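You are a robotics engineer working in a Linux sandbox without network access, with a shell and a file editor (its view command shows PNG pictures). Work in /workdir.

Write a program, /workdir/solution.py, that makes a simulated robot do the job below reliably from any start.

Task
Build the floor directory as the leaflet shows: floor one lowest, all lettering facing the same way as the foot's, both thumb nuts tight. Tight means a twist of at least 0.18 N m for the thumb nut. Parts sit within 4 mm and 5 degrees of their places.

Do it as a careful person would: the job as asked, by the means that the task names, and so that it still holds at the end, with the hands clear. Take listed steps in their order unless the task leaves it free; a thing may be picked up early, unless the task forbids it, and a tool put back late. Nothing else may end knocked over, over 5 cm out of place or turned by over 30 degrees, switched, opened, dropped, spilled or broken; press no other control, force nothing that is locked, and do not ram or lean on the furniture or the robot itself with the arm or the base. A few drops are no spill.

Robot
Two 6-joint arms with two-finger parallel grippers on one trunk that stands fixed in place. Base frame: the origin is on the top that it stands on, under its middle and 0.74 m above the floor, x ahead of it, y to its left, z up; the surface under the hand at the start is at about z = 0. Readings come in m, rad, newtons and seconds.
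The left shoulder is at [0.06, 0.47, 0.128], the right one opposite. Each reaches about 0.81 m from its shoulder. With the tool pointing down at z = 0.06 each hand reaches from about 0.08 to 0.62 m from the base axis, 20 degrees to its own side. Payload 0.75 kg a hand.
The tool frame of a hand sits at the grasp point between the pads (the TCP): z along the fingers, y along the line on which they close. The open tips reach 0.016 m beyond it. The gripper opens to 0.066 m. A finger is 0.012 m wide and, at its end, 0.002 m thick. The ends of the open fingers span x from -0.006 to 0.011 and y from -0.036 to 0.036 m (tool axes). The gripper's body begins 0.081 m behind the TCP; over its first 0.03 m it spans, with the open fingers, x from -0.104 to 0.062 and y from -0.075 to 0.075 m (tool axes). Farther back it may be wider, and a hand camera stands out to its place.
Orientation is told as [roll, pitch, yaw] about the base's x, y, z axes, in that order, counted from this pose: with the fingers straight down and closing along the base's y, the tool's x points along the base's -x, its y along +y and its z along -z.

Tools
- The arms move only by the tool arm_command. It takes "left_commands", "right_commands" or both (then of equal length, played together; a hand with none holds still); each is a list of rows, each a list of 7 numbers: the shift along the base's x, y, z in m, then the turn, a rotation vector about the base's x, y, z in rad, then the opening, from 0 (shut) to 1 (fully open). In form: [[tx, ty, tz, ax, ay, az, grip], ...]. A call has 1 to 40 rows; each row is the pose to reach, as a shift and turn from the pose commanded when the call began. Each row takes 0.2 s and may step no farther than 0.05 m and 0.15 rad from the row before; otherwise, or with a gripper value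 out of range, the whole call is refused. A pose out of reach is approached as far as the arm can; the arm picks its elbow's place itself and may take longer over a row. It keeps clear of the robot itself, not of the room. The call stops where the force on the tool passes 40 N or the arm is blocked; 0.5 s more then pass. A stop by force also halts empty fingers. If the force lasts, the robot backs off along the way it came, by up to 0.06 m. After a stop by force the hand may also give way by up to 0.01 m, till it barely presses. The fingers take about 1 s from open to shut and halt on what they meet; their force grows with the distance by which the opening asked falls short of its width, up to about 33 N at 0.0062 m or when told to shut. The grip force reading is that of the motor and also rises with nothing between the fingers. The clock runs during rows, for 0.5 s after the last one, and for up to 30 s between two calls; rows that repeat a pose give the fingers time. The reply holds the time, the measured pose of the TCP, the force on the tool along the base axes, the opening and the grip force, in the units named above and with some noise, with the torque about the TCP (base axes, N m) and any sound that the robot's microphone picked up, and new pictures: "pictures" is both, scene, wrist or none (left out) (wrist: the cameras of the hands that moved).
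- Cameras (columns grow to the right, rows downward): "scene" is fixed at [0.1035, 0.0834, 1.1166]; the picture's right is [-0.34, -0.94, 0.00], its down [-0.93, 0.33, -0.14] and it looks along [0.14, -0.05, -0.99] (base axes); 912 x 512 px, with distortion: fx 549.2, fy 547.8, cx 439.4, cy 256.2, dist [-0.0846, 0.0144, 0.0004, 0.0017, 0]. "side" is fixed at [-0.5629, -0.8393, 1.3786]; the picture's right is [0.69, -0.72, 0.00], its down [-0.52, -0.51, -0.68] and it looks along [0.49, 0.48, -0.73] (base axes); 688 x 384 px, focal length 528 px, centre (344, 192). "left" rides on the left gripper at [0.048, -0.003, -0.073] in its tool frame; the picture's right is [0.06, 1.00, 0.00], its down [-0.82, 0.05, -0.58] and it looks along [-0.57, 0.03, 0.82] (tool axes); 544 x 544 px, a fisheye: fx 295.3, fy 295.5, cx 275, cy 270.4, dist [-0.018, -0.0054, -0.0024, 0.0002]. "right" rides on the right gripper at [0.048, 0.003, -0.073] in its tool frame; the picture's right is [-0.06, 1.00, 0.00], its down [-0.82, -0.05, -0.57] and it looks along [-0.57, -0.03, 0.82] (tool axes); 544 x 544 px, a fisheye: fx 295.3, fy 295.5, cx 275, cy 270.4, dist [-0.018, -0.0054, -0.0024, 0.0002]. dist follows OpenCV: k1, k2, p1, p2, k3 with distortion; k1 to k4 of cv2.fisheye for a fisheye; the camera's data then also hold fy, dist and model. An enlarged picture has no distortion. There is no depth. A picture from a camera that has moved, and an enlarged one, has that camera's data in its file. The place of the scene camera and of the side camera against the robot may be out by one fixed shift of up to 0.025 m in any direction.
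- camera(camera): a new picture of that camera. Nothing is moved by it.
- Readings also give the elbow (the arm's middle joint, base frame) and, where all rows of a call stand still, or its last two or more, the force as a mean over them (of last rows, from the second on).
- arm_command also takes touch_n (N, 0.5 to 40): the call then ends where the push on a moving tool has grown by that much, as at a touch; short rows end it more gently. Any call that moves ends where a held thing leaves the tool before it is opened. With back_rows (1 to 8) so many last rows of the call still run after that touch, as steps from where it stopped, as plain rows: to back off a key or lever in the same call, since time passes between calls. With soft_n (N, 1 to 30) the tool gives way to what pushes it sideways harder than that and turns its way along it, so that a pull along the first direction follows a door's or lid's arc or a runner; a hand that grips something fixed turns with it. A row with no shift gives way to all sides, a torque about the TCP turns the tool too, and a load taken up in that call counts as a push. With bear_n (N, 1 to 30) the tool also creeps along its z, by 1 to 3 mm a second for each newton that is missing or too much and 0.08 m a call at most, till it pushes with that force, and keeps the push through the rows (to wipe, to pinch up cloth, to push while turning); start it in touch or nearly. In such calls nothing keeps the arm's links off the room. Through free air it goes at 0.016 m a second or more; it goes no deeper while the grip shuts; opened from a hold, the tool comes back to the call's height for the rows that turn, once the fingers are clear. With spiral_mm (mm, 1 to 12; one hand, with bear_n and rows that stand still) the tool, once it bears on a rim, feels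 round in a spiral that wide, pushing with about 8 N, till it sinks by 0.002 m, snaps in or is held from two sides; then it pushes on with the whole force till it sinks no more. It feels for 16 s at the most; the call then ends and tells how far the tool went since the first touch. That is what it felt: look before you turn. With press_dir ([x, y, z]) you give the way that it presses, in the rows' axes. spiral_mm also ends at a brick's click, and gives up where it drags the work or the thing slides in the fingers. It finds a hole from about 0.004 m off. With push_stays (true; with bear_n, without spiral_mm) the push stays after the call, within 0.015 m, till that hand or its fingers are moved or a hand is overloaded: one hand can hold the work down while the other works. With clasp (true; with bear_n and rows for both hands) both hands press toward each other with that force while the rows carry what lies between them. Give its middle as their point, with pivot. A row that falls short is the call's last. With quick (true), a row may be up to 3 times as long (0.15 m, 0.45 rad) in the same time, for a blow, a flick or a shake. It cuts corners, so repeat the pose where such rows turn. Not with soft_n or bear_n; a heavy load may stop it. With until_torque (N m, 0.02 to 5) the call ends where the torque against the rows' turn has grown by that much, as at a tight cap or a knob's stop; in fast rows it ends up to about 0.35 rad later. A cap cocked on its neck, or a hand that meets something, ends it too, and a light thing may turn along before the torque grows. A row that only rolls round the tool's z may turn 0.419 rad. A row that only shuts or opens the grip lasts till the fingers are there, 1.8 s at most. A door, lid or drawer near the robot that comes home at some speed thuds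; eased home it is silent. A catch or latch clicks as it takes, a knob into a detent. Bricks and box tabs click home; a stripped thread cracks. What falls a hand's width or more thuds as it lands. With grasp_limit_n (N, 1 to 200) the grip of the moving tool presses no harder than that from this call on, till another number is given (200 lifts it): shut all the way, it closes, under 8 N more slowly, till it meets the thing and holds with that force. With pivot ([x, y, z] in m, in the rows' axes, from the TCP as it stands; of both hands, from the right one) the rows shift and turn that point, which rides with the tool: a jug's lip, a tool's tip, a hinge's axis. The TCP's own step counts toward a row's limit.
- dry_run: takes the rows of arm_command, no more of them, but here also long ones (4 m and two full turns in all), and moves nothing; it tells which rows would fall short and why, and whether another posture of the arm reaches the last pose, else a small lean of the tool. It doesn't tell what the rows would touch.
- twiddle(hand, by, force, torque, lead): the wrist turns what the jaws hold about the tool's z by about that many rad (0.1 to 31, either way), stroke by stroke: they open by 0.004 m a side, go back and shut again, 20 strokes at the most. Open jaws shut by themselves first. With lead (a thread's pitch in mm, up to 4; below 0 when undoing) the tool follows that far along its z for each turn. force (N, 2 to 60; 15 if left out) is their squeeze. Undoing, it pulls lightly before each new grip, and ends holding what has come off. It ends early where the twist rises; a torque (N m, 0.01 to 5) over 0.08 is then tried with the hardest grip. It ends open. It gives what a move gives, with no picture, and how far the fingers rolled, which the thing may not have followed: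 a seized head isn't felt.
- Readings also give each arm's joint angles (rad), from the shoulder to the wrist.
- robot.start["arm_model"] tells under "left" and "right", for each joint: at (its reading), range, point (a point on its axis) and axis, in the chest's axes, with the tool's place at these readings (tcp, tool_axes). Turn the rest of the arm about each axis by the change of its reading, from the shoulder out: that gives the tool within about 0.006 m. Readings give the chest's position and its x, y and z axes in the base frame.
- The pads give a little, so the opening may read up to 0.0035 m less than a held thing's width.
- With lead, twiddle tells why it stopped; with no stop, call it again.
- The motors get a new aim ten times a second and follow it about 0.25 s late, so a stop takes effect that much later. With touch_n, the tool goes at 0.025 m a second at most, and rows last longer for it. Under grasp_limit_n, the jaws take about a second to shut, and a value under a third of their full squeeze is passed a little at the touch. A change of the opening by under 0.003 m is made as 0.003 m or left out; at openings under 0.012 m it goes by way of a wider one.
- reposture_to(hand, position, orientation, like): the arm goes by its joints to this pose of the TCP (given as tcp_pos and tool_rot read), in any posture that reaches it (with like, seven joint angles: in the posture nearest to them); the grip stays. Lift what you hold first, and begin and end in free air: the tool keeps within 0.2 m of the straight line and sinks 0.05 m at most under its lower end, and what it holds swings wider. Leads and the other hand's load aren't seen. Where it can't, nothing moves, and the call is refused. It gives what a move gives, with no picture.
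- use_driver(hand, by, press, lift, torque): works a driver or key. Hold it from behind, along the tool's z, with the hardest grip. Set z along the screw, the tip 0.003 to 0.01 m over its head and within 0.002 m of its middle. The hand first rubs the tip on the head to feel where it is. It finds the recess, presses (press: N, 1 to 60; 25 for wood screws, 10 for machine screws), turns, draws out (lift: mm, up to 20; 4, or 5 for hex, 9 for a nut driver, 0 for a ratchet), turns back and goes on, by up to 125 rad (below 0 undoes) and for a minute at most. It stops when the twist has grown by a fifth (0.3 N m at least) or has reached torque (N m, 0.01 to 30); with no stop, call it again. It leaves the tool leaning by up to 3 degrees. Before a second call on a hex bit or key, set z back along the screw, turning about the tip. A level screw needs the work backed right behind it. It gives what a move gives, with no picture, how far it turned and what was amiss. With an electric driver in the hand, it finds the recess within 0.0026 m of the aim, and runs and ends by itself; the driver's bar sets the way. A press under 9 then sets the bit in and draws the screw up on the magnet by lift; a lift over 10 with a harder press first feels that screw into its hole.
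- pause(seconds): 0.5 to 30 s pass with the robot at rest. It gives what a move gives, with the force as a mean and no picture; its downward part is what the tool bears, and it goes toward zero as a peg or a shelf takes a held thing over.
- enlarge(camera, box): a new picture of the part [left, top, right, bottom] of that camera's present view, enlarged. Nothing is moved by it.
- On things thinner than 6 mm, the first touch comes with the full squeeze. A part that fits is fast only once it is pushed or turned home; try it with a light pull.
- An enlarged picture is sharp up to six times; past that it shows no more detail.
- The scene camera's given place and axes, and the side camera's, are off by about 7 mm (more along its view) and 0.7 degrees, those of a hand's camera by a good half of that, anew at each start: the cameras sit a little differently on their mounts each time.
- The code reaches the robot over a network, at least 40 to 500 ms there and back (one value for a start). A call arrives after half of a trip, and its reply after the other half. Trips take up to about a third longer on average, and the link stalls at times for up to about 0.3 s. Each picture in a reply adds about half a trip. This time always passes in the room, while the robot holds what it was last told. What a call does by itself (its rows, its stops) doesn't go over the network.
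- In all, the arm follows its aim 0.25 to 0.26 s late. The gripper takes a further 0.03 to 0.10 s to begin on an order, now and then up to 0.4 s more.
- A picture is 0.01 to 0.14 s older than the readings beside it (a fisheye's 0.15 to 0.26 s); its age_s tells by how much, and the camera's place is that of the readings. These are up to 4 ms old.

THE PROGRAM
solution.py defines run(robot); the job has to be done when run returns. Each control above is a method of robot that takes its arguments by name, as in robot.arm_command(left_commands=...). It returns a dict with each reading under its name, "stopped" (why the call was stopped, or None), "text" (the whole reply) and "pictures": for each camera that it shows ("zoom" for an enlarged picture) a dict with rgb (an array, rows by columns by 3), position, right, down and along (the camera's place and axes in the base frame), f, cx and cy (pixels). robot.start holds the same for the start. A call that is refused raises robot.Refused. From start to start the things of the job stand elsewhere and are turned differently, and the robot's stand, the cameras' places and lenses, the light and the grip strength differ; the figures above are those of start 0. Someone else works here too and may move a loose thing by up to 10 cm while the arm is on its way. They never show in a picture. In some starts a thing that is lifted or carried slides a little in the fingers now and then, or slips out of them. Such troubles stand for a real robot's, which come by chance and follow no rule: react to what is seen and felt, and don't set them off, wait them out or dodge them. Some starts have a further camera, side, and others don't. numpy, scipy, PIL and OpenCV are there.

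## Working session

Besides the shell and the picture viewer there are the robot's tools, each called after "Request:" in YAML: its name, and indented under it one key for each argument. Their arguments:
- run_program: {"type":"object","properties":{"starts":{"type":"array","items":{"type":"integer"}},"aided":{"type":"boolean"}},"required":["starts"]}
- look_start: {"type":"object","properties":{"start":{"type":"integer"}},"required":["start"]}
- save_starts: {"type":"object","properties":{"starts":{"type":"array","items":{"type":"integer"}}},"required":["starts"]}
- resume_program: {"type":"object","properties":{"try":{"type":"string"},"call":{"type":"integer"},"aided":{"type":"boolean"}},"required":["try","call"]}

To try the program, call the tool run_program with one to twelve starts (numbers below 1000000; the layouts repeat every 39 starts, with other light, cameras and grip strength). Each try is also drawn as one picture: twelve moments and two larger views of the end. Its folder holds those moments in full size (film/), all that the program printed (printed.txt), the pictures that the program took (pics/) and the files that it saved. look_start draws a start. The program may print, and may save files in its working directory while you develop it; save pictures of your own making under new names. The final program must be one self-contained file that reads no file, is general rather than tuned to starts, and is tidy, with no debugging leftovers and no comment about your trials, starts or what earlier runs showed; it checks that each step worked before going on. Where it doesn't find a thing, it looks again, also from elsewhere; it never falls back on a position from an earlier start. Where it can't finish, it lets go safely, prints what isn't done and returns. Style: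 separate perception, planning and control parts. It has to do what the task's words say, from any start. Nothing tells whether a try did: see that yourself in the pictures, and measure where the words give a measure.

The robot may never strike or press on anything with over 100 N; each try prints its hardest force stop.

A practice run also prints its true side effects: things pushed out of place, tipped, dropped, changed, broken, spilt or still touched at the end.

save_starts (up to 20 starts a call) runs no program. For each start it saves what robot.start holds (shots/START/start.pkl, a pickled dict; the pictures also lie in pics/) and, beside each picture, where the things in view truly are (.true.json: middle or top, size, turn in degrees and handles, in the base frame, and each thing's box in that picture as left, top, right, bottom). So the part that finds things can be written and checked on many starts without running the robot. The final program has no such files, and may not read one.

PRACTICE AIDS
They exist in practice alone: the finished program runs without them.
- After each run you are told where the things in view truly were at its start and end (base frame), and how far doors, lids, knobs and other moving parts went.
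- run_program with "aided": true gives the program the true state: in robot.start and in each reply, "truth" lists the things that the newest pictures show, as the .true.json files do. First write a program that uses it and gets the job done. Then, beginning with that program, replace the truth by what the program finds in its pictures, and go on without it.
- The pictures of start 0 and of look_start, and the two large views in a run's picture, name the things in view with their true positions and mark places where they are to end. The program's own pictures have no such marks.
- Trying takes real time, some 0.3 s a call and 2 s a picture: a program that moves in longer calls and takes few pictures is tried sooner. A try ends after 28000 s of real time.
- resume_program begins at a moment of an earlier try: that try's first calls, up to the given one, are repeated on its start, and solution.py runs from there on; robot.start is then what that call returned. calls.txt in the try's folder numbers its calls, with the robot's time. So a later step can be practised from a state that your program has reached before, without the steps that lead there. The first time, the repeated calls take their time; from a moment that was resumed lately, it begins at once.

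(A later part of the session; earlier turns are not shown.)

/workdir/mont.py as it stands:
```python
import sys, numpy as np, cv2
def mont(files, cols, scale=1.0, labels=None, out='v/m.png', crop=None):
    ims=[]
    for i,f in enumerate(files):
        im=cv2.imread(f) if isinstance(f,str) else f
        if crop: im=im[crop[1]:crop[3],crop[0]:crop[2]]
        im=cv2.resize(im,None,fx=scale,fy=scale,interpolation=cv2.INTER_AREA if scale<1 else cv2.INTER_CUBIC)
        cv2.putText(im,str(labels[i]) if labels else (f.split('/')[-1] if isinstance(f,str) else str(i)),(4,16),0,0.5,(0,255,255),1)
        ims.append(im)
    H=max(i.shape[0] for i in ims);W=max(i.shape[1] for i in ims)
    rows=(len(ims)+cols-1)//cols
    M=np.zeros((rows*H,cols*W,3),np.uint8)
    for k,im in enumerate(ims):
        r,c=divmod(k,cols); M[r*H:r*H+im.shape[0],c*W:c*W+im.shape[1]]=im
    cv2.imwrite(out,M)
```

```bash
cd /workdir && awk '$1>=30 && $1<=64' runs/028_start113/log.txt | grep -v "fit .* \(foot\|rack\|rail\|first nut\|second nut\) \|ink\|CATCHUP.*False" | cut -c1-230 | head -60; sed -n 36,44p runs/028_start113/calls.txt | cut -c1-200
```

```text
  30   69.6  travel right [ 295.3 -349.5  354.7] err [-0.  -0.2  0.4]
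  31   69.6   fit right holder      n=194 m=0.96 |x|=0.4 [ 0.1 -0.6  0.4] [ 0. -0. -0.]
  32   69.6   fit right first post  n=205 m=0.88 |x|=0.2 [ 0.   0.  -0.2] [-0.1  0.1  0.3]
  32   69.6   fit right first post  n=145 m=0.88 |x|=0.2 [0. 0. 0.] [0.1 0.1 0.3]
  32   69.6   fit right first post  n=153 m=0.82 |x|=0.2 [-0. -0.  0.] [ 0.1 -0.1  0.3]
  32   69.6   fit right first post  n=220 m=0.96 |x|=0.2 [-0.1  0.1 -0. ] [-0.1 -0.1  0.1]
  32   69.6   fit right first post  n=214 m=0.31 |x|=0.7 [ 0.5  0.2 -0.5] [-0.1  0.  -1. ]
  32   69.6   fit right first post  n=149 m=0.32 |x|=0.6 [-0.2  0.4 -0.6] [0.2 0.2 0.1]
  32   69.6   fit right first post  n=156 m=0.27 |x|=0.5 [ 0.1  0.2 -0.4] [ 0.2 -0.2 -0.8]
  32   69.6   fit right first post  n=235 m=0.29 |x|=0.4 [-0.1  0.3 -0.4] [-0.1 -0.1 -0.6]
  32   69.6   fit right first post  n=124 m=0.30 |x|=1.8 [-0.9 -0.  -0.2] [-0.1 -1.5 -0.4]
  32   69.6   fit right first post  n=130 m=0.38 |x|=2.0 [-0.1  1.   0. ] [-1.7  0.1 -0.4]
  32   69.6   fit right first post  n=126 m=0.33 |x|=2.0 [0.8 0.1 0. ] [ 0.1  1.7 -2.1]
  32   69.6   fit right first post  n=198 m=0.34 |x|=1.9 [-0.  -0.4 -0.2] [ 1.6 -0.2  2.5]
  32   69.6   fit right first post  n=225 m=0.68 |x|=1.8 [-0.6 -0.2  0. ] [1.8 0.3 0.2]
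  32   69.6   fit right first post  n=158 m=0.59 |x|=1.8 [-0.3  0.7  0.3] [ 0.3 -1.8  0.4]
  32   69.6   fit right first post  n=162 m=0.54 |x|=1.7 [0.3 0.2 0.1] [-1.8 -0.2  0.6]
  32   69.6   fit right first post  n=254 m=0.63 |x|=1.5 [ 0.3 -0.8  0.1] [-0.3  1.3  0.4]
  32   69.6   fit right first post  n=242 m=0.60 |x|=3.8 [-1.3 -0.2  0.6] [0.  4.2 0.9]
  32   69.6   fit right first post  n=157 m=0.56 |x|=4.0 [-0.2  0.9  0. ] [ 4.1 -1.8  0.2]
  32   69.6   fit right first post  n=183 m=0.22 |x|=2.4 [0.  0.2 0.4] [ 1.7 -2.1  0.1]
  32   69.6   fit right first post  n=256 m=0.60 |x|=3.7 [ 0.4 -0.7  0.4] [-3.9  1.3 -0.7]
  32   69.6   fit right first post  n=145 m=0.22 |x|=2.3 [-0.2 -0.   0.4] [-1.6 -1.8 -0.5]
  32   69.6   fit right first post  n=148 m=0.24 |x|=2.3 [-0.   0.2  0.4] [-1.9  1.6 -0.5]
  32   69.6   fit right first post  n=145 m=0.23 |x|=2.3 [ 0.2 -0.   0.5] [ 1.6  1.9 -0.5]
  32   69.6   fit right first post  n=265 m=0.34 |x|=1.9 [ 0.  -0.9  0.1] [ 1.6  0.2 -0.3]
  32   69.6   fit right first post  n=189 m=0.67 |x|=2.7 [-0.   0.5 -1.4] [-2.6  0.1  2. ]
  32   69.6   fit right first post  n=131 m=0.56 |x|=1.9 [ 0.4  0.  -0.7] [0.1 1.7 2.2]
  32   69.6   fit right first post  n=132 m=0.58 |x|=1.1 [ 0.2  0.1 -0.5] [ 0.5 -0.2  2.4]
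  32   69.6   fit right first post  n=212 m=0.84 |x|=3.4 [-0.1  0.   0.4] [-0.2 -3.7  0.2]
  32   69.6   fit right first post  n=180 m=0.24 |x|=1.6 [0.3 0.5 0. ] [ 1.7  0.3 -0.8]
  32   69.6   fit right first post  n=134 m=0.29 |x|=1.6 [ 0.3 -0.2  0.1] [ 0.4 -1.7 -0.6]
  32   69.6   fit right first post  n=132 m=0.27 |x|=1.6 [-0.4 -0.5  0.2] [-1.7 -0.3 -0.9]
  32   69.6   fit right first post  n=172 m=0.24 |x|=1.4 [-0.2  0.1  0. ] [-0.4  1.5 -0.9]
  32   69.6   fit right first post  n=107 m=0.39 |x|=2.1 [-0.2 -0.2  0.1] [ 1.5 -1.5 -1.3]
  32   69.6   fit right first post  n=116 m=0.34 |x|=2.5 [-0.1  1.  -0. ] [-1.5  1.8  0.5]
  32   69.6   fit right first post  n=119 m=0.31 |x|=2.6 [ 0.7 -0.   0.5] [ 1.8  1.6 -2.2]
  32   69.6   fit right first post  n=171 m=0.36 |x|=1.9 [-0.1 -0.9  0.4] [ 1.6 -0.2 -1.3]
  32   69.6   fit right second post n=154 m=0.95 |x|=0.5 [ 0.1  0.2 -0.7] [-0.1  0.3 -0.2]
  32   69.6   fit right second post n=147 m=0.89 |x|=0.4 [ 0.1 -0.1 -0.3] [ 0.3  0.1 -0.3]
  32   69.6   fit right second post n=215 m=0.63 |x|=0.4 [-0.  -0.1 -0.6] [ 0.1 -0.3 -0.3]
  32   69.6   fit right second post n=240 m=0.57 |x|=0.4 [-0.2  0.1 -0.6] [-0.3 -0.1 -0.2]
  32   69.6   fit right second post n=153 m=0.95 |x|=3.7 [-0.5  0.4 -0.3] [ 0.   4.2 -0.2]
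  32   69.6   fit right second post n=146 m=0.91 |x|=3.7 [0.4 0.4 0. ] [ 4.2 -0.  -0.3]
  32   69.6   fit right second post n=214 m=0.61 |x|=3.7 [ 0.4 -0.5 -0.1] [-0.  -4.2 -0.3]
  32   69.6   fit right second post n=220 m=0.18 |x|=1.4 [ 0.  -0.   0.3] [ 1.4 -0.6 -0.4]
  32   69.6   fit right second post n=152 m=0.95 |x|=3.2 [ 0.7 -0.1 -0.9] [-0.2 -3.6 -0.2]
  32   69.6   fit right second post n=152 m=0.89 |x|=3.2 [-0.1 -0.6 -0.8] [-3.6  0.2 -0.2]
  32   69.6   fit right second post n=215 m=0.61 |x|=3.2 [-0.6  0.2 -1.2] [ 0.2  3.5 -0.3]
  32   69.6   fit right second post n=239 m=0.57 |x|=3.2 [ 0.1  0.7 -1.1] [ 3.6 -0.2 -0.3]
  32   69.6   fit right second post n=159 m=0.66 |x|=2.9 [-0.4  0.2  0.7] [ 3.2  0.8 -0.4]
  32   69.6   fit right second post n=148 m=0.91 |x|=3.4 [ 0.6  0.2 -0.9] [ 0.4 -3.8 -0.3]
  32   69.6   fit right second post n=223 m=0.53 |x|=3.2 [ 0.2 -0.5 -0.7] [-3.6 -0.5 -0.5]
  32   69.6   fit right second post n=249 m=0.47 |x|=3.3 [-0.6 -0.2 -0.7] [-0.5  3.6 -0.5]
  32   69.6   fit right second post n=171 m=0.09 |x|=2.1 [-0.5 -0.1  0.4] [-1.6 -1.4 -1.2]
  32   69.6   fit right second post n=163 m=0.10 |x|=2.0 [-0.1 -0.5  0.3] [-1.7  1.5  0.2]
  32   69.6   fit right second post n=241 m=0.17 |x|=2.8 [ 0.3 -0.   0.6] [-0.1 -3.  -1.4]
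  32   69.6   fit right second post n=277 m=0.14 |x|=1.5 [ 0.  -0.2  0.6] [-0.  -1.6 -0.3]
  32   69.6   fit right second post n=159 m=0.67 |x|=3.8 [0.1 0.  0.2] [ 3.1 -3.  -0.4]
  32   69.6   fit right second post n=155 m=0.64 |x|=3.8 [-0.  -0.1  0.1] [-3.  -3.  -0.4]
36 80.8 s camera
37 83.0 s arm_command
38 84.7 s arm_command
39 86.3 s arm_command
40 88.8 s arm_command
41 90.8 s pause
42 92.7 s pause
43 93.2 s camera
44 98.0 s arm_command
```

```bash
cd /workdir && awk '$1>=283 && $1<=322' runs/028_start111/log.txt | grep -v "fit .* \(foot\|rack\|rail\|holder\|first nut\|second nut\) \|ink\|CATCHUP.*False" | cut -c1-260 | head -60; grep -n "TROUBLE\|RECOVERED\|STEP\|LOSE\|STOP" runs/028_start111/log.txt | cut -c1-200 | sed -n 8,60p
```

```text
 283  603.4   fit left  second post n=222 m=0.86 |x|=0.5 [ 0.3  0.7 -0.2] [ 0.  0. -0.]
 283  603.4   fit left  first post  n=212 m=0.94 |x|=0.5 [-0.  -0.4  0.4] [0.  0.  0.1]
 283  603.4   fit left  yellow      n=110 m=0.92 |x|=0.6 [0.5 0.3 0.6] [ 1.2 -0.6 -0.5]
 284  603.4   fit right second post n= 54 m=0.85 |x|=0.5 [-0.2 -0.1  0.4] [0. 0. 0.]
 284  603.4   fit right first post  n=  0 m=0.00 |x|=0.0 [0. 0. 0.] [0. 0. 0.]
 284  603.4   fit right yellow      n=193 m=0.93 |x|=2.0 [-0.2  1.4  0.2] [2.1 0.1 0.4]
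 284  603.4  measured [  1.5   1.1 205.6] [ 1.3 -0.6  0.1] sd [ 0.9  0.6  0.7 17.6  5.3  3.4] pad[-8.1 -0.3 12.7] z[-0.34, -0.03, -0.94] x[0.9, -0.0, -0.3]
 284  603.4  off [ 1.5  1.  -0.4  1.5  1.3  1.6]
 285  608.6  slide [1. 1. 1.] [ 0.4 -0.3  0.2] F [-0.7  1.1  4.2]
 286  610.4  slide [0.8 1.1 1.4] [0.1 0.  0.2] F [-0.9  1.5  4.6]
 287  610.4   fit left  second post n=226 m=0.88 |x|=0.5 [ 0.3  0.4 -0.4] [-0. -0. -0.]
 287  610.4   fit left  first post  n= 80 m=0.66 |x|=1.4 [ 0.3 -0.5  0.5] [ 0.1  0.1 -0. ]
 287  610.4   fit left  yellow      n=101 m=0.96 |x|=0.8 [-0.3 -1.1 -0.7] [-1.4  0.5  0.5]
 288  610.4   fit right second post n=181 m=0.87 |x|=0.4 [-0.3  0.2 -0.2] [ 0.1 -0.   0. ]
 288  610.4   fit right first post  n=  0 m=0.00 |x|=0.0 [0. 0. 0.] [0. 0. 0.]
 288  610.4   fit right yellow      n=183 m=0.91 |x|=2.9 [-0.9 -0.9  1.9] [-2.4 -1.7 -0.7]
 288  610.4  measured [ 0.4  0.3 88. ] [-1.5 -0.6  0.1] sd [ 1.4  0.5  0.9 14.6 10.4  3.8] pad[-7.3  0.1 13.6] z[-0.35, -0.0, -0.94] x[0.9, 0.0, -0.4]
 288  610.4  off [ 0.4  0.  -1.2  0.4  0.5  1.1]
 291  616.8   fit left  yellow      n= 73 m=0.78 |x|=1.1 [-0.  -0.5 -0.5] [ 0.7  0.  -0. ]
 291  616.8 CHECKPOINT after yellow real 879
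 291  616.8 STEP green
 291  616.8 CLOSE_ON right green pad[86.  0. 14.] z[-0.34, 0.0, -0.94] x[0.9, 0.0, -0.3]
 292  622.3  travel right [251.7 113.   87.9] err [-0.4  0.1  1.1]
 293  622.3   fit right green       n=131 m=0.95 |x|=0.6 [-0.1  0.1 -0. ] [0.5 0.  0. ]
 295  625.6   fit right green       n=140 m=0.94 |x|=0.6 [-0.2  0.3 -0.1] [0.4 0.  0. ]
 299  634.2  held pad[85.6  0.  15. ] z[-0.34, 0.0, -0.94] x[0.9, 0.0, -0.3] gap 4.8
 300  636.2 TEXT right hand out of reach, approached as far as the arm can: row 5 (row 5: the arm would meet the other arm; short by 0.007 m and 0.0 rad)
 300  636.2 TROUBLE a row fell short ['fetch', 'bring', 'pick', 'line', 'follow', 'send']
 300  636.2 RECOVER []
 300  636.2 CHECKPOINT trouble real 902
 302  640.2  LOSE green [225.2 216.2  44.9] [  0.1   0.1 -76.5]
 304  643.2 STOP arm_command stopped in row 1 (right hand): the held thing left the tool; the commanded pose is now the measured one 
 304  643.2 TEXT stopped in row 1 (right hand): the held thing left the tool; the commanded pose is now the measured one
 304  643.2 TROUBLE stopped in row 1 (right hand): the held thing left the tool; the commanded pose is now the measured one ['park', 'park', 'go', 'travel', 'follow', 'send']
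 304  643.2 RECOVER []
 304  643.2 CHECKPOINT trouble real 909
 309  654.8  travel left [340.6 559.3 321.4] err [-0.6  0.7 -1.4]
 311  662.8  travel right [ 340.2 -560.   322.5] err [-0.2 -0.  -2.5]
 313  662.8  RELOCATE scene green False [ 225.2  216.2 -500. ] [0. 0. 0.]
 314  671.9  travel left [253.7 307.9 260.2] err [-0.9  0.2 -0.4]
 315  671.9   fit left  green       n=  0 m=0.00 |x|=0.0 [0. 0. 0.] [0. 0. 0.]
 315  671.9  RELOCATE left green False [ 225.2  216.2 -500. ] [0. 0. 0.]
 316  679.8  travel right [225.7  55.2 226.1] err [ 2.4  1.2 -0. ]
 317  679.8   fit right green       n=  0 m=0.00 |x|=0.0 [0. 0. 0.] [0. 0. 0.]
 317  679.8  RELOCATE right green False [ 225.2  216.2 -500. ] [0. 0. 0.]
 318  685.2  travel left [198.8 322.9 259.9] err [ 1.6 -1.4 -0.2]
 319  685.2   fit left  green       n=  0 m=0.00 |x|=0.0 [0. 0. 0.] [0. 0. 0.]
 319  685.2  RELOCATE left green False [ 225.2  216.2 -500. ] [0. 0. 0.]
 320  691.0  travel left [323.9 336.9 262.4] err [-1.  -1.1 -2.6]
 321  691.0   fit left  green       n=  8 m=0.75 |x|=0.1 [-0.1  0.1 -0.4] [0. 0. 0.]
 321  691.0  RELOCATE left green False [ 225.2  216.2 -500. ] [0. 0. 0.]
 322  697.7  travel left [115.4 137.4 356.7] err [0.7 0.  0.9]
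259: 107  222.1 STEP red
260: 107  222.1 CLOSE_ON left red pad[-51.6   0.   14. ] z[0.21, 0.0, -0.98] x[1.0, -0.0, 0.2]
269: 118  251.3 CLOSE_ON right red pad[86.  0. 14.] z[-0.34, 0.0, -0.94] x[-0.9, 0.0, 0.3]
276: 130  280.1 CLOSE_ON left red pad[-86.    2.3  13. ] z[0.34, -0.94, 0.0] x[-0.9, -0.3, 0.0]
282: 140  298.2 CLOSE_ON right red pad[ 8.6  0.  14. ] z[-0.21, 0.0, -0.98] x[1.0, 0.0, -0.2]
358: 178  378.9 STEP orange
359: 178  378.9 CLOSE_ON right orange pad[86.  0. 14.] z[-0.34, 0.0, -0.94] x[0.9, 0.0, -0.3]
369: 190  408.9 CLOSE_ON left orange pad[-86.   0.  14.] z[0.67, 0.0, -0.74] x[0.7, -0.0, 0.7]
376: 202  433.9 CLOSE_ON right orange pad[-8.6  0.  14. ] z[-0.34, 0.0, -0.94] x[0.9, 0.0, -0.3]
445: 241  511.9 STEP yellow
446: 241  511.9 CLOSE_ON left yellow pad[-86.   0.  14.] z[0.67, 0.0, -0.74] x[0.7, -0.0, 0.7]
455: 252  538.3 CLOSE_ON right yellow pad[-8.6  0.  14. ] z[-0.34, 0.0, -0.94] x[0.9, 0.0, -0.3]
529: 291  616.8 STEP green
530: 291  616.8 CLOSE_ON right green pad[86.  0. 14.] z[-0.34, 0.0, -0.94] x[0.9, 0.0, -0.3]
538: 300  636.2 TROUBLE a row fell short ['fetch', 'bring', 'pick', 'line', 'follow', 'send']
541: 302  640.2  LOSE green [225.2 216.2  44.9] [  0.1   0.1 -76.5]
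551: 304  643.2 STOP arm_command stopped in row 1 (right hand): the held thing left the tool; the commanded pose is now the measured one 
553: 304  643.2 TROUBLE stopped in row 1 (right hand): the held thing left the tool; the commanded pose is now the measured one ['park', 'park', 'go', 'travel', 'follow', 'send']
651: 347  774.9 TROUBLE the green is nowhere to be seen ['_run_code', '<module>', 'run', 'work', 'persist', 'clear_up', 'find']
755: 388  898.9 TROUBLE the green is nowhere to be seen ['_run_code', '<module>', 'run', 'work', 'persist', 'clear_up', 'find']
859: 429 1013.5 TROUBLE the green is nowhere to be seen ['_run_code', '<module>', 'run', 'work', 'persist', 'clear_up', 'find']
954: 470 1122.9 RECOVERED
956: 470 1122.9 STEP blue
957: 470 1122.9 CLOSE_ON left blue pad[86.  0. 14.] z[-0.5, 0.0, -0.87] x[-0.9, 0.0, 0.5]
966: 481 1152.8 CLOSE_ON right blue pad[-17.2   0.   14. ] z[0.0, 0.0, -1.0] x[1.0, -0.0, 0.0]
1037: 519 1230.2 TROUBLE the blue is not where it should be ['_run_code', '<module>', 'run', 'work', 'persist', 'fit', 'work']
1083: 530 1259.5 RECOVERED
1085: 530 1259.5 STEP purple
1086: 530 1259.5 CLOSE_ON left purple pad[-86.   0.  14.] z[0.5, 0.0, -0.87] x[0.9, -0.0, 0.5]
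1095: 540 1281.3 CLOSE_ON right purple pad[17.2  0.  14. ] z[-0.34, 0.0, -0.94] x[-0.9, 0.0, 0.3]
1158: 574 1346.5 TROUBLE the purple is not where it should be ['_run_code', '<module>', 'run', 'work', 'persist', 'fit', 'work']
1179: 583 1369.2 RECOVERED
1181: 583 1369.2 STEP grey
1182: 583 1369.2 CLOSE_ON left grey pad[-17.2   0.   14. ] z[0.67, 0.0, -0.74] x[0.7, -0.0, 0.7]
1266: 622 1445.2 STEP rail
1267: 622 1445.2 CLOSE_ON right rail pad[0. 0. 7.] z[0.0, 0.0, -1.0] x[-1.0, 0.0, 0.0]
1287: 635 1475.2 STOP arm_command stopped in row 5 (right hand): the held thing left the tool; the commanded pose is now the measured one 
1289: 635 1475.2 TROUBLE stopped in row 5 (right hand): the held thing left the tool; the commanded pose is now the measured one ['fit', 'work', 'go', 'travel', 'follow', 'send']
1292: 637 1479.2  LOSE rail [ 377.6 -307.8  132. ] [  1.3  -1.  -83.8]
1317: 646 1501.6 RECOVERED
1318: 646 1501.6 CLOSE_ON right rail pad[0. 0. 7.] z[0.0, 0.0, -1.0] x[1.0, -0.0, 0.0]
1375: 680 1565.8 STEP first nut
1376: 680 1565.8 CLOSE_ON left first nut pad[ 3.  -1.7 10.7] z[-0.08, 0.04, -1.0] x[0.9, -0.5, -0.1]
1384: 698 1606.0 CLOSE_ON right first nut pad[ 3.5  0.  11. ] z[0.0, 0.0, -1.0] x[1.0, -0.0, 0.0]
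1509: 822 1837.3 STOP arm_command stopped in row 3 (right hand): the torque grew by the amount asked; the commanded pose is now the measured one 
1511: 822 1837.3 TROUBLE stopped in row 3 (right hand): the torque grew by the amount asked; the commanded pose is now the measured one ['persist', 'fit', 'work', 'release', 'screw_down', 'roll', 'sen
1526: 836 1853.3 STEP second nut
1527: 836 1853.3 CLOSE_ON right second nut pad[-3.   1.7 10.4] z[0.15, -0.09, -0.98] x[-0.9, 0.5, -0.2]
1707: 970 2117.1 STOP arm_command stopped in row 4 (right hand): the torque grew by the amount asked; the commanded pose is now the measured one 
1709: 970 2117.1 TROUBLE stopped in row 4 (right hand): the torque grew by the amount asked; the commanded pose is now the measured one ['persist', 'fit', 'work', 'release', 'screw_down', 'roll', 'sen
1723: 983 2132.6 STEP plate
1724: 983 2132.6 CLOSE_ON left plate pad[-11.4   0.   33. ] z[0.67, 0.0, -0.74] x[0.7, -0.0, 0.7]
1772:1015 2199.0 STEP last look
```

```bash
cd /workdir && awk '$1>=34 && $1<=64' runs/028_start113/log.txt | grep -v "fit .* \(foot\|rack\|rail\|first nut\|second nut\) \|ink\|CATCHUP.*False" | cut -c1-200 | head -40; echo; awk '$1>=634 && $1<=647' runs/028_start111/log.txt | grep -v "fit .* \(foot\|rack\|holder\|first nut\|second nut\) \|ink\|CATCHUP.*False" | cut -c1-200 | head -30; awk '$1>=466 && $1<=470' runs/028_start111/log.txt | cut -c1-160
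```

```text
  34   77.4   fit right holder      n=104 m=0.85 |x|=0.3 [ 0.1  0.3 -0. ] [ 0. -0. -0.]
  34   77.4   fit right first post  n= 95 m=0.96 |x|=0.3 [-0.1 -0.2  0.1] [-0.   0.1 -0.1]
  36   80.3   fit right holder      n=120 m=0.83 |x|=0.1 [-0.   0.1  0.1] [ 0. -0. -0.]
  36   80.3   fit right first post  n=146 m=0.88 |x|=0.4 [-0.  -0.1  0.5] [-0.   0.  -0.1]
  39   86.3  held pad[ -0.1   0.  195.5] z[0.0, 0.0, -1.0] x[1.0, 0.0, 0.0] gap 19.5
  40   88.8 STOP arm_command stopped in row 6 (right hand): the held thing left the tool; the commanded pose is now the measured one 
  40   88.8 TEXT stopped in row 6 (right hand): the held thing left the tool; the commanded pose is now the measured one
  40   88.8 TROUBLE stopped in row 6 (right hand): the held thing left the tool; the commanded pose is now the measured one ['fetch', 'bring', 'pick', 'line', 'follow', 'send']
  40   88.8 RECOVER []
  40   88.8 CHECKPOINT trouble real 132
  42   92.7  LOSE first post [ 321.8 -317.4   50.5] [  0.3  -0.8 179.8]
  43   92.7   fit scene holder      n= 68 m=0.82 |x|=0.4 [0.1 0.3 0. ] [-0. -0.  0.]
  44   98.0  travel left [341.  561.  321.4] err [-1.  -1.  -1.4]
  46  102.3  travel right [ 339.7 -560.4  319. ] err [0.3 0.4 1. ]
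  47  102.3   fit scene holder      n= 68 m=0.84 |x|=0.3 [0.1 0.1 0.1] [ 0. -0.  0.]
  48  102.3  RELOCATE scene first post False [ 321.8 -317.4 -500. ] [0. 0. 0.]
  49  114.1  travel right [ 183.3 -283.9  357.7] err [ 1.1  0.3 -0.1]
  50  114.1   fit right first post  n=119 m=0.00 |x|=0.0 [-0.1 -0.1  0. ] [-0.  0.  0.]
  50  114.1   fit right first post  n= 62 m=0.15 |x|=0.8 [-1.3 -0.9  1.1] [ 0.2  0.  -0. ]
  50  114.1   fit right first post  n= 47 m=0.81 |x|=0.6 [0.2 2.3 0.2] [-0.  0.  0.]
  50  114.1  RELOCATE right first post True [ 550.7 -388.4   10. ] [-119.6   15.1  119.6]
  52  131.5  travel right [ 503.6 -409.   199.6] err [ 1.5 -0.5  0.8]
  53  131.5   fit right first post  n=233 m=0.00 |x|=0.0 [ 0.   0.1 -0. ] [0. 0. 0.]
  53  131.5   fit right first post  n=233 m=0.00 |x|=0.0 [ 0.   0.1 -0. ] [0. 0. 0.]
  53  131.5   fit right first post  n=233 m=0.00 |x|=1.1 [-0.2 -9.1 -0.2] [ 1.3 -0.  -0. ]
  53  131.5   fit right first post  n=233 m=0.00 |x|=0.0 [ 0.   0.1 -0. ] [0. 0. 0.]
  53  131.5   fit right first post  n=233 m=0.00 |x|=0.0 [ 0.   0.1 -0. ] [0. 0. 0.]
  53  131.5   fit right first post  n=233 m=0.00 |x|=1.1 [-0.2 -9.1 -0.2] [ 1.3 -0.  -0. ]
  54  138.2  travel left [ 324.  -102.6  173.9] err [ 0.7 -2.   3.1]
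  55  138.2   fit left  first post  n=  0 m=0.00 |x|=0.0 [0. 0. 0.] [0. 0. 0.]
  55  138.2   fit left  first post  n=293 m=0.29 |x|=0.8 [-0.6  1.1  0.1] [ 0.5 -0.   0.3]
  55  138.2   fit left  first post  n=138 m=0.78 |x|=1.0 [-2.5 -0.5  0.2] [-0.7  0.3  0.8]
  55  138.2  RELOCATE left first post True [ 546.4 -316.8   10. ] [-69.7 -69.  -69.7]
  56  148.6  travel right [ 552.3 -328.7  157.2] err [-1.4  2.3  3.3]
  57  148.6   fit right first post  n=508 m=0.34 |x|=3.3 [ 0.3 15.7 -7. ] [-0.1  0.1 -0.3]
  57  148.6   fit right first post  n=508 m=0.34 |x|=3.3 [ 0.3 15.7 -7. ] [-0.1  0.1 -0.3]
  57  148.6   fit right first post  n=283 m=0.66 |x|=2.4 [-0.4 22.2 -2.1] [-0.2  0.  -0.4]
  57  148.6   fit right first post  n=508 m=0.34 |x|=3.3 [ 0.3 15.7 -7. ] [-0.1  0.1 -0.3]
  57  148.6   fit right first post  n=508 m=0.34 |x|=3.3 [ 0.3 15.7 -7. ] [-0.1  0.1 -0.3]
  57  148.6   fit right first post  n=283 m=0.66 |x|=2.4 [-0.4 22.2 -2.1] [-0.2  0.  -0.4]

 634 1472.4  travel left [340.9 559.9 322.8] err [-0.9  0.1 -2.8]
 635 1475.2 STOP arm_command stopped in row 5 (right hand): the held thing left the tool; the commanded pose is now the measured one 
 635 1475.2 TEXT stopped in row 5 (right hand): the held thing left the tool; the commanded pose is now the measured one
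 635 1475.2 TROUBLE stopped in row 5 (right hand): the held thing left the tool; the commanded pose is now the measured one ['fit', 'work', 'go', 'travel', 'follow', 'send']
 635 1475.2 RECOVER []
 635 1475.2 CHECKPOINT trouble real 1972
 637 1479.2  LOSE rail [ 377.6 -307.8  132. ] [  1.3  -1.  -83.8]
 639 1482.2  travel left [340.3 559.7 322.2] err [-0.3  0.3 -2.2]
 641 1487.4  travel right [ 340.  -558.8  319.1] err [ 0.  -1.2  0.9]
 643 1487.4   fit scene rail        n=150 m=0.97 |x|=1.8 [ 2.9  2.2 -0.8] [ 0.1 -0.7  2.1]
 643 1487.4  RELOCATE scene rail True [ 350.1 -371.9   -0. ] [ 0.  -0.  97.5]
 645 1501.6  travel right [ 396.2 -370.5  160.9] err [-0.9  1.5  1.1]
 646 1501.6   fit right rail        n=394 m=0.93 |x|=1.4 [ 0.7 -0.6  1.3] [-0.  -0.1  0.5]
 646 1501.6   fit right rail        n=393 m=0.94 |x|=1.0 [ 0.2 -0.5  1.1] [-0.  -0.1  0. ]
 646 1501.6   fit right rail        n=396 m=0.94 |x|=0.9 [ 0.1 -0.4  0.9] [-0.  -0.1 -0. ]
 646 1501.6 RECOVERED
 646 1501.6 CLOSE_ON right rail pad[0. 0. 7.] z[0.0, 0.0, -1.0] x[1.0, -0.0, 0.0]
 466 1112.6   fit right green       n=  0 m=0.00 |x|=0.0 [0. 0. 0.] [0. 0. 0.]
 466 1112.6  RELOCATE right green False [ 225.2  216.2 -500. ] [0. 0. 0.]
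 467 1117.5  travel right [ 346.8 -571.6  260.4] err [ 0.8 -0.2 -0.6]
 468 1117.5   fit right green       n= 20 m=0.80 |x|=0.2 [ 0.  -0.  -0.5] [-0.1  0.   0.1]
 469 1122.9  travel right [ 284.4 -168.3  277.4] err [-1.8 -0.2  1.4]
 470 1122.9   fit right green       n=166 m=0.98 |x|=0.7 [ 0.5 -1.  -0. ] [0. 0. 0.]
 470 1122.9 RECOVERED
 470 1122.9 CHECKPOINT after green real 1531
 470 1122.9 STEP blue
 470 1122.9 CLOSE_ON left blue pad[86.  0. 14.] z[-0.5, 0.0, -0.87] x[-0.9, 0.0, 0.5]
```

```bash
cd /workdir && awk '$1>=615 && $1<=730' runs/028_start108/log.txt | grep -v "fit .* \(rack\|holder\|first nut\|foot\) \|ink\|CATCHUP.*False\| roll \|n=  0" | cut -c1-200 | head -80; echo; awk '$1>=605 && $1<=640' runs/028_start106/log.txt | grep  "second nut\|TROUBLE\|RECOV\|hold\b" | cut -c1-200 | head -30
```

```text
 616  943.7   fit right rail        n=248 m=0.91 |x|=0.6 [ 0.1 -0.7  0.4] [ 0.1 -0.  -0. ]
 616  943.7   fit right first post  n= 25 m=0.92 |x|=0.7 [ 0.4 -0.3  0.3] [ 0. -0. -0.]
 617  943.7   fit left  rail        n=404 m=0.92 |x|=1.5 [ 0.5  1.1 -0.1] [-0.1 -0.  -0.3]
 617  943.7   fit left  first post  n=120 m=0.77 |x|=0.5 [0.2 0.3 0.2] [ 0.   0.  -0.1]
 617  943.7  measured [106.9  -0.7 230.2] [  0.3  -0.2 -90. ] sd [ 0.4  0.4  0.2  6.2  5.8 11.2] None
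 619  947.0  hold [ 1.5  0.1 13.3] height 0.5 tilt 0.8 force 12 [ 328.1 -227.5  242.5]
 621  961.7 STOP arm_command stopped in row 22 (right hand): the torque grew by the amount asked; the commanded pose is now the measured one 
 621  961.7 TEXT stopped in row 22 (right hand): the torque grew by the amount asked; the commanded pose is now the measured one
 621  961.7 TROUBLE stopped in row 22 (right hand): the torque grew by the amount asked; the commanded pose is now the measured one ['persist', 'fit', 'work', 'release', 'screw_down', 'roll', 'send']
 627  968.1   fit right rail        n=363 m=0.94 |x|=2.4 [-1.1 -2.5  0.7] [0.1 0.  0.8]
 627  968.1   fit right first post  n= 17 m=0.82 |x|=0.3 [ 0.2  0.  -0.1] [-0.  0.  0.]
 628  968.1   fit left  rail        n=395 m=0.87 |x|=2.2 [0.6 1.8 0.1] [-0.   0.1 -0.5]
 628  968.1   fit left  first post  n=119 m=0.96 |x|=0.7 [-0.2  0.4 -0. ] [ 0.  -0.  -0.1]
 628  968.1  measured [107.4  -0.5 229.5] [  0.3  -0.2 -90. ] sd [ 0.4  0.4  0.2  6.2  5.8 11.7] None
 632  973.8  hold [ 0.5 -0.  12.9] height -0.3 tilt 0.4 force 200 [ 329.2 -227.6  241.5]
 633  974.9 STOP arm_command stopped in row 3 (right hand): the torque grew by the amount asked; the commanded pose is now the measured one 
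 633  974.9 TEXT stopped in row 3 (right hand): the torque grew by the amount asked; the commanded pose is now the measured one
 633  974.9 TROUBLE stopped in row 3 (right hand): the torque grew by the amount asked; the commanded pose is now the measured one ['persist', 'fit', 'work', 'release', 'screw_down', 'roll', 'send']
 644  983.6 CHECKPOINT after first nut real 1519
 644  983.6 STEP second nut
 644  983.6 CLOSE_ON right second nut pad[-0.  -3.5 11. ] z[0.0, 0.0, 1.0] x[-0.0, -1.0, 0.0]
 647  993.8  travel right [ 414.5 -382.5   78.5] err [ 0.1 -0.2  0.5]
 648  993.8   fit right second nut  n= 69 m=0.32 |x|=1.2 [ 0.  -1.4  0.2] [ 0. -0. -0.]
 648  993.8   fit right second nut  n= 69 m=0.32 |x|=1.2 [ 0.  -1.4  0.2] [ 0. -0. -0.]
 648  993.8   fit right second nut  n= 68 m=0.35 |x|=0.7 [-5.4  1.2 -0.4] [-0.  -0.  -0.1]
 648  993.8 TROUBLE the second nut is not where it should be ['fetch', 'bring', 'pick', 'close_on']
 648  993.8 RECOVER ['second nut']
 648  993.8 CHECKPOINT trouble real 1528
 652 1003.0  travel left [339.6 559.2 320.4] err [ 0.4  0.8 -0.4]
 653 1006.8  travel right [ 338.4 -559.8  321.9] err [ 1.6 -0.2 -1.9]
 654 1006.8   fit scene second nut  n= 19 m=0.89 |x|=0.0 [0. 0. 0.] [ 0. -0.  0.]
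 655 1006.8   fit scene second nut  n= 19 m=0.89 |x|=0.0 [0. 0. 0.] [ 0. -0.  0.]
 656 1010.0  travel right [ 368.8 -385.7  161.6] err [ 0.7  0.2 -0.6]
 657 1010.0   fit right second nut  n=212 m=0.63 |x|=2.8 [-2.2 -0.5 -3.5] [-0.  -0.1 -1. ]
 657 1010.0   fit right second nut  n=212 m=0.63 |x|=2.8 [-2.2 -0.5 -3.5] [-0.  -0.1 -1. ]
 657 1010.0   fit right second nut  n=212 m=0.62 |x|=2.7 [-2.3 -0.5 -3.7] [-0. -0. -1.]
 657 1010.0   fit right second nut  n=212 m=0.58 |x|=2.2 [-1.3 -0.1 -2.7] [-0.  -0.1 -0.7]
 657 1010.0   fit right second nut  n=212 m=0.58 |x|=2.2 [-1.3 -0.1 -2.7] [-0.  -0.1 -0.7]
 657 1010.0   fit right second nut  n=212 m=0.60 |x|=2.2 [-1.3 -0.1 -2.8] [-0.  -0.1 -0.7]
 657 1010.0   fit right second nut  n=212 m=0.58 |x|=2.2 [-1.3 -0.1 -2.7] [-0.  -0.1 -0.7]
 657 1010.0   fit right second nut  n=212 m=0.58 |x|=2.2 [-1.3 -0.1 -2.7] [-0.  -0.1 -0.7]
 657 1010.0   fit right second nut  n=212 m=0.60 |x|=2.2 [-1.3 -0.1 -2.8] [-0.  -0.1 -0.7]
 658 1012.2  travel right [ 322.8 -411.   259.1] err [-0.1  0.8  0.6]
 659 1012.2   fit right second nut  n= 30 m=0.70 |x|=0.8 [-0.2 -1.1 -0. ] [ 0.1 -0.  -0. ]
 659 1012.2   fit right second nut  n= 30 m=0.70 |x|=0.8 [-0.2 -1.1 -0. ] [ 0.1 -0.  -0. ]
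 659 1012.2   fit right second nut  n= 30 m=0.70 |x|=0.2 [-0.2 -1.5 -0. ] [ 0. -0. -0.]
 660 1014.3  travel right [ 367.6 -385.3  160.5] err [1.8 0.2 0.4]
 661 1014.3   fit right second nut  n=213 m=0.54 |x|=2.6 [-1.8  0.3 -3.3] [-0.1 -0.1 -0.9]
 661 1014.3   fit right second nut  n=213 m=0.54 |x|=2.6 [-1.8  0.3 -3.3] [-0.1 -0.1 -0.9]
 661 1014.3   fit right second nut  n=212 m=0.55 |x|=2.6 [-1.9  0.3 -3.5] [-0.  -0.1 -0.9]
 661 1014.3   fit right second nut  n=212 m=0.53 |x|=2.2 [-1.2 -0.  -2.7] [-0.  -0.1 -0.7]
 661 1014.3   fit right second nut  n=212 m=0.53 |x|=2.2 [-1.2 -0.  -2.7] [-0.  -0.1 -0.7]
 661 1014.3   fit right second nut  n=211 m=0.54 |x|=2.2 [-1.3 -0.  -2.7] [-0.  -0.1 -0.7]
 661 1014.3   fit right second nut  n=212 m=0.53 |x|=2.2 [-1.2 -0.  -2.7] [-0.  -0.1 -0.7]
 661 1014.3   fit right second nut  n=212 m=0.53 |x|=2.2 [-1.2 -0.  -2.7] [-0.  -0.1 -0.7]
 661 1014.3   fit right second nut  n=211 m=0.54 |x|=2.2 [-1.3 -0.  -2.7] [-0.  -0.1 -0.7]
 662 1019.0  travel left [308.1  23.3 322.9] err [ 0.7 -0.1 -1.4]
 663 1019.0  RELOCATE left second nut False [ 414.5 -382.6   18. ] [-180.    0.    0.]
 664 1021.5  travel right [ 404.4 -482.8  257.4] err [-0.3 -0.1  2.3]
 665 1021.5   fit right second nut  n= 31 m=0.65 |x|=1.5 [-1.8 -1.4 -0.3] [ 0.1 -0.1 -0.1]
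 665 1021.5   fit right second nut  n= 31 m=0.65 |x|=1.5 [-1.8 -1.4 -0.3] [ 0.1 -0.1 -0.1]
 665 1021.5   fit right second nut  n= 31 m=0.65 |x|=0.3 [-2.2 -2.  -0.1] [ 0. -0. -0.]
 665 1021.5  RELOCATE right second nut False [ 414.5 -382.6   18. ] [-180.    0.    0.]
 666 1024.6  travel right [ 227.2 -508.   261.3] err [ 1.   0.4 -1.6]
 667 1024.6   fit right second nut  n= 24 m=0.79 |x|=1.1 [ 0.5 -1.7 -0.9] [ 0.1  0.1 -0.1]
 668 1027.3  travel right [ 369.8 -385.3  160.2] err [-0.3  0.2  0.9]
 669 1027.3   fit right second nut  n=213 m=0.59 |x|=2.8 [-2.1  0.5 -3.4] [-0.1 -0.1 -0.9]
 669 1027.3   fit right second nut  n=213 m=0.59 |x|=2.8 [-2.1  0.5 -3.4] [-0.1 -0.1 -0.9]
 669 1027.3   fit right second nut  n=215 m=0.59 |x|=2.8 [-2.3  0.5 -3.7] [-0.1 -0.  -0.9]
 669 1027.3   fit right second nut  n=210 m=0.44 |x|=1.5 [-0.8 -0.1 -0.4] [ 0.  -0.  -0.2]
 669 1027.3   fit right second nut  n=210 m=0.44 |x|=1.5 [-0.8 -0.1 -0.4] [ 0.  -0.  -0.2]
 669 1027.3   fit right second nut  n=215 m=0.56 |x|=2.3 [-1.3 -0.  -2.9] [-0.  -0.1 -0.8]
 669 1027.3   fit right second nut  n=210 m=0.44 |x|=1.5 [-0.8 -0.1 -0.4] [ 0.  -0.  -0.2]
 669 1027.3   fit right second nut  n=210 m=0.44 |x|=1.5 [-0.8 -0.1 -0.4] [ 0.  -0.  -0.2]
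 669 1027.3   fit right second nut  n=215 m=0.56 |x|=2.3 [-1.3 -0.  -2.9] [-0.  -0.1 -0.8]
 670 1030.2  travel right [ 418.2 -290.1  258.3] err [ 0.2 -0.3  1.4]
 671 1030.2   fit right second nut  n= 34 m=0.68 |x|=1.2 [-1.9  0.1 -0.1] [-0.  -0.1  0. ]
 671 1030.2   fit right second nut  n= 34 m=0.68 |x|=1.2 [-1.9  0.1 -0.1] [-0.  -0.1  0. ]
 671 1030.2   fit right second nut  n= 34 m=0.65 |x|=0.3 [-2.6  0.  -0.1] [-0. -0. -0.]
 671 1030.2  RELOCATE right second nut False [ 414.5 -382.6   18. ] [-180.    0.    0.]

 606  981.6   fit right second nut  n= 56 m=1.00 |x|=0.5 [  6.  -10.5   0.5] [ 0.  -0.  -0.1]
 608  983.7   fit right second nut  n= 75 m=0.97 |x|=0.6 [-0.1 -0.2  0.7] [-0.  -0.  -0.1]
 614  991.6   fit right second nut  n= 82 m=0.88 |x|=0.1 [-0.   0.  -0.1] [0. 0. 0.]
 617 1005.9   fit right second nut  n= 82 m=0.89 |x|=0.1 [0. 0. 0.] [-0.  -0.1  0. ]
 621 1012.0 CLOSE_ON left second nut pad[ 0.   3.4 10.4] z[-0.0, -0.17, -0.98] x[0.0, 1.0, -0.2]
 624 1024.2   fit left  second nut  n= 58 m=0.00 |x|=0.0 [ 0. -0.  0.] [-0. -0.  0.]
 624 1024.2   fit left  second nut  n= 58 m=0.00 |x|=0.0 [ 0. -0.  0.] [-0. -0.  0.]
 624 1024.2   fit left  second nut  n= 57 m=0.04 |x|=1.7 [  9.7 -12.2   0.2] [-0. -0. -0.]
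 624 1024.2   CATCHUP second nut False
 624 1024.2 TROUBLE the second nut is not where it should be ['fetch', 'bring', 'pick', 'close_on']
 624 1024.2 RECOVER ['second nut']
 627 1027.6   fit scene second nut  n=  0 m=0.00 |x|=0.0 [0. 0. 0.] [0. 0. 0.]
 630 1035.1   fit scene second nut  n= 16 m=0.00 |x|=0.0 [0. 0. 0.] [0. 0. 0.]
 630 1035.1   fit scene second nut  n= 16 m=0.00 |x|=0.0 [0. 0. 0.] [0. 0. 0.]
 630 1035.1   fit scene second nut  n= 16 m=0.00 |x|=0.0 [0. 0. 0.] [0. 0. 0.]
 630 1035.1   CATCHUP second nut False
 630 1035.1   fit scene second nut  n= 16 m=1.00 |x|=0.2 [ 0.4 -0.7 -0. ] [ 0. -0.  0.]
 630 1035.1  RELOCATE scene second nut True [ 140.4 -103.3   -0. ] [ 0. -0. -0.]
 631 1035.1   fit scene second nut  n= 16 m=1.00 |x|=0.0 [ 0. -0. -0.] [ 0. -0.  0.]
 633 1040.9   fit right second nut  n=166 m=0.85 |x|=0.9 [0.3 0.2 1.3] [ 0.   0.  -0.4]
 633 1040.9   fit right second nut  n=166 m=0.86 |x|=0.8 [-0.2  0.   1.1] [-0.   0.  -0.3]
 633 1040.9   fit right second nut  n=166 m=0.86 |x|=0.7 [-0.2 -0.   0.9] [-0.   0.  -0.2]
 633 1040.9 RECOVERED
 633 1040.9 CLOSE_ON left second nut pad[ 1.7  3.  10.4] z[-0.09, -0.15, -0.98] x[0.5, 0.9, -0.2]
 636 1052.4   fit left  second nut  n= 57 m=0.98 |x|=0.4 [0.4 0.1 0.1] [ 0.  -0.  -0.1]
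 638 1054.4   fit left  second nut  n= 76 m=0.97 |x|=0.5 [0.1 0.3 0.3] [-0.  -0.  -0.1]
```

```bash
cd /workdir && awk '$1>=731' runs/028_start108/log.txt | grep "TROUBLE\|RECOV\|CLOSE_ON\|held\|RELOCATE.*True\|measured\|slide\| off \|LOSE\|hold \|WITHDRAW" | cut -c1-190 | head -40; grep -n "RELOCATE.*second nut True" runs/028_start108/log.txt | head -3; python3 - <<'E'
from mont import mont
d='runs/028_start111/'
mont([d+'o_0470.jpg',d+'o_0315.jpg','runs/028_start113/o_0050.jpg','runs/028_start108/o_0657.jpg'],2,1.0,['470','315','113:50','108:657'],'v/a.png')
E
```

```text
 737 1140.4 RECOVERED
 737 1140.4 CLOSE_ON right second nut pad[-3.   1.8 11. ] z[0.0, 0.0, 1.0] x[-0.9, 0.5, 0.0]
 744 1149.7  held pad[-3.9  2.2 12.3] z[-0.0, 0.0, 1.0] x[-0.9, 0.5, -0.0] gap 25.8
 748 1162.2 CLOSE_ON left second nut pad[-1.7 -2.9 11.9] z[-0.13, -0.22, -0.97] x[-0.5, -0.8, 0.3]
 750 1167.7 TROUBLE the second nut is not where it should be ['fetch', 'bring', 'hand_over', 'close_on']
 750 1167.7 RECOVER ['second nut']
 758 1185.7 RECOVERED
 759 1192.2 CLOSE_ON left second nut pad[ 1.7  2.9 11.9] z[0.13, 0.22, -0.97] x[0.5, 0.8, 0.3]
 766 1204.5  held pad[ 2.2  3.8 11.4] z[0.13, 0.22, -0.97] x[0.5, 0.8, 0.3] gap 26.8
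 776 1224.5 CLOSE_ON right second nut pad[-2.9 -1.7 10.1] z[0.22, 0.13, -0.97] x[-0.8, -0.5, -0.3]
 784 1242.1  held pad[-2.4 -1.4  8.3] z[0.22, 0.13, -0.97] x[-0.8, -0.5, -0.3] gap 25.4
 791 1255.4  measured [-107.2   -1.4  259.6] [ -1.4  -0.  119.9] sd [ 0.7  0.6  0.5 12.3 12.4 22.4] pad[-5.2 -3.2 13.7] z[0.22, 0.13, -0.97] x[-0.8, -0.5, -0.3]
 795 1259.4  measured [-107.    -0.6  247.4] [  0.3  -0.1 119.9] sd [ 0.5  0.5  0.4 10.3 10.2 22.2] pad[-5.2 -3.2 13.8] z[0.21, 0.13, -0.97] x[-0.8, -0.5, -0.3]
 800 1267.6  slide [ 0.2  0.4 -1.5] [-0.2 -0.3 -0. ] F [10.2 18.7 10.5]
 802 1267.6  measured [-107.9    0.3  233.7] [  0.8   0.2 119.9] sd [ 0.5  0.5  0.4 13.1 13.1 28.4] pad[-5.3 -3.3 14. ] z[0.2, 0.12, -0.97] x[-0.8, -0.5, -0.2]
 802 1267.6  off [ 0.1  0.3 -1.3]
 807 1272.8 TROUBLE the second nut is not where it should be ['work', 'release', 'screw_down', 'take_hold', 'measure']
 807 1272.8 RECOVER ['second nut']
 849 1373.3 TROUBLE the second nut is nowhere to be seen ['_run_code', '<module>', 'run', 'work', 'persist', 'clear_up', 'find']
280: 145  225.3  RELOCATE scene second nut True [ 415.1 -383.3   18. ] [-180.    0.    0.]
```

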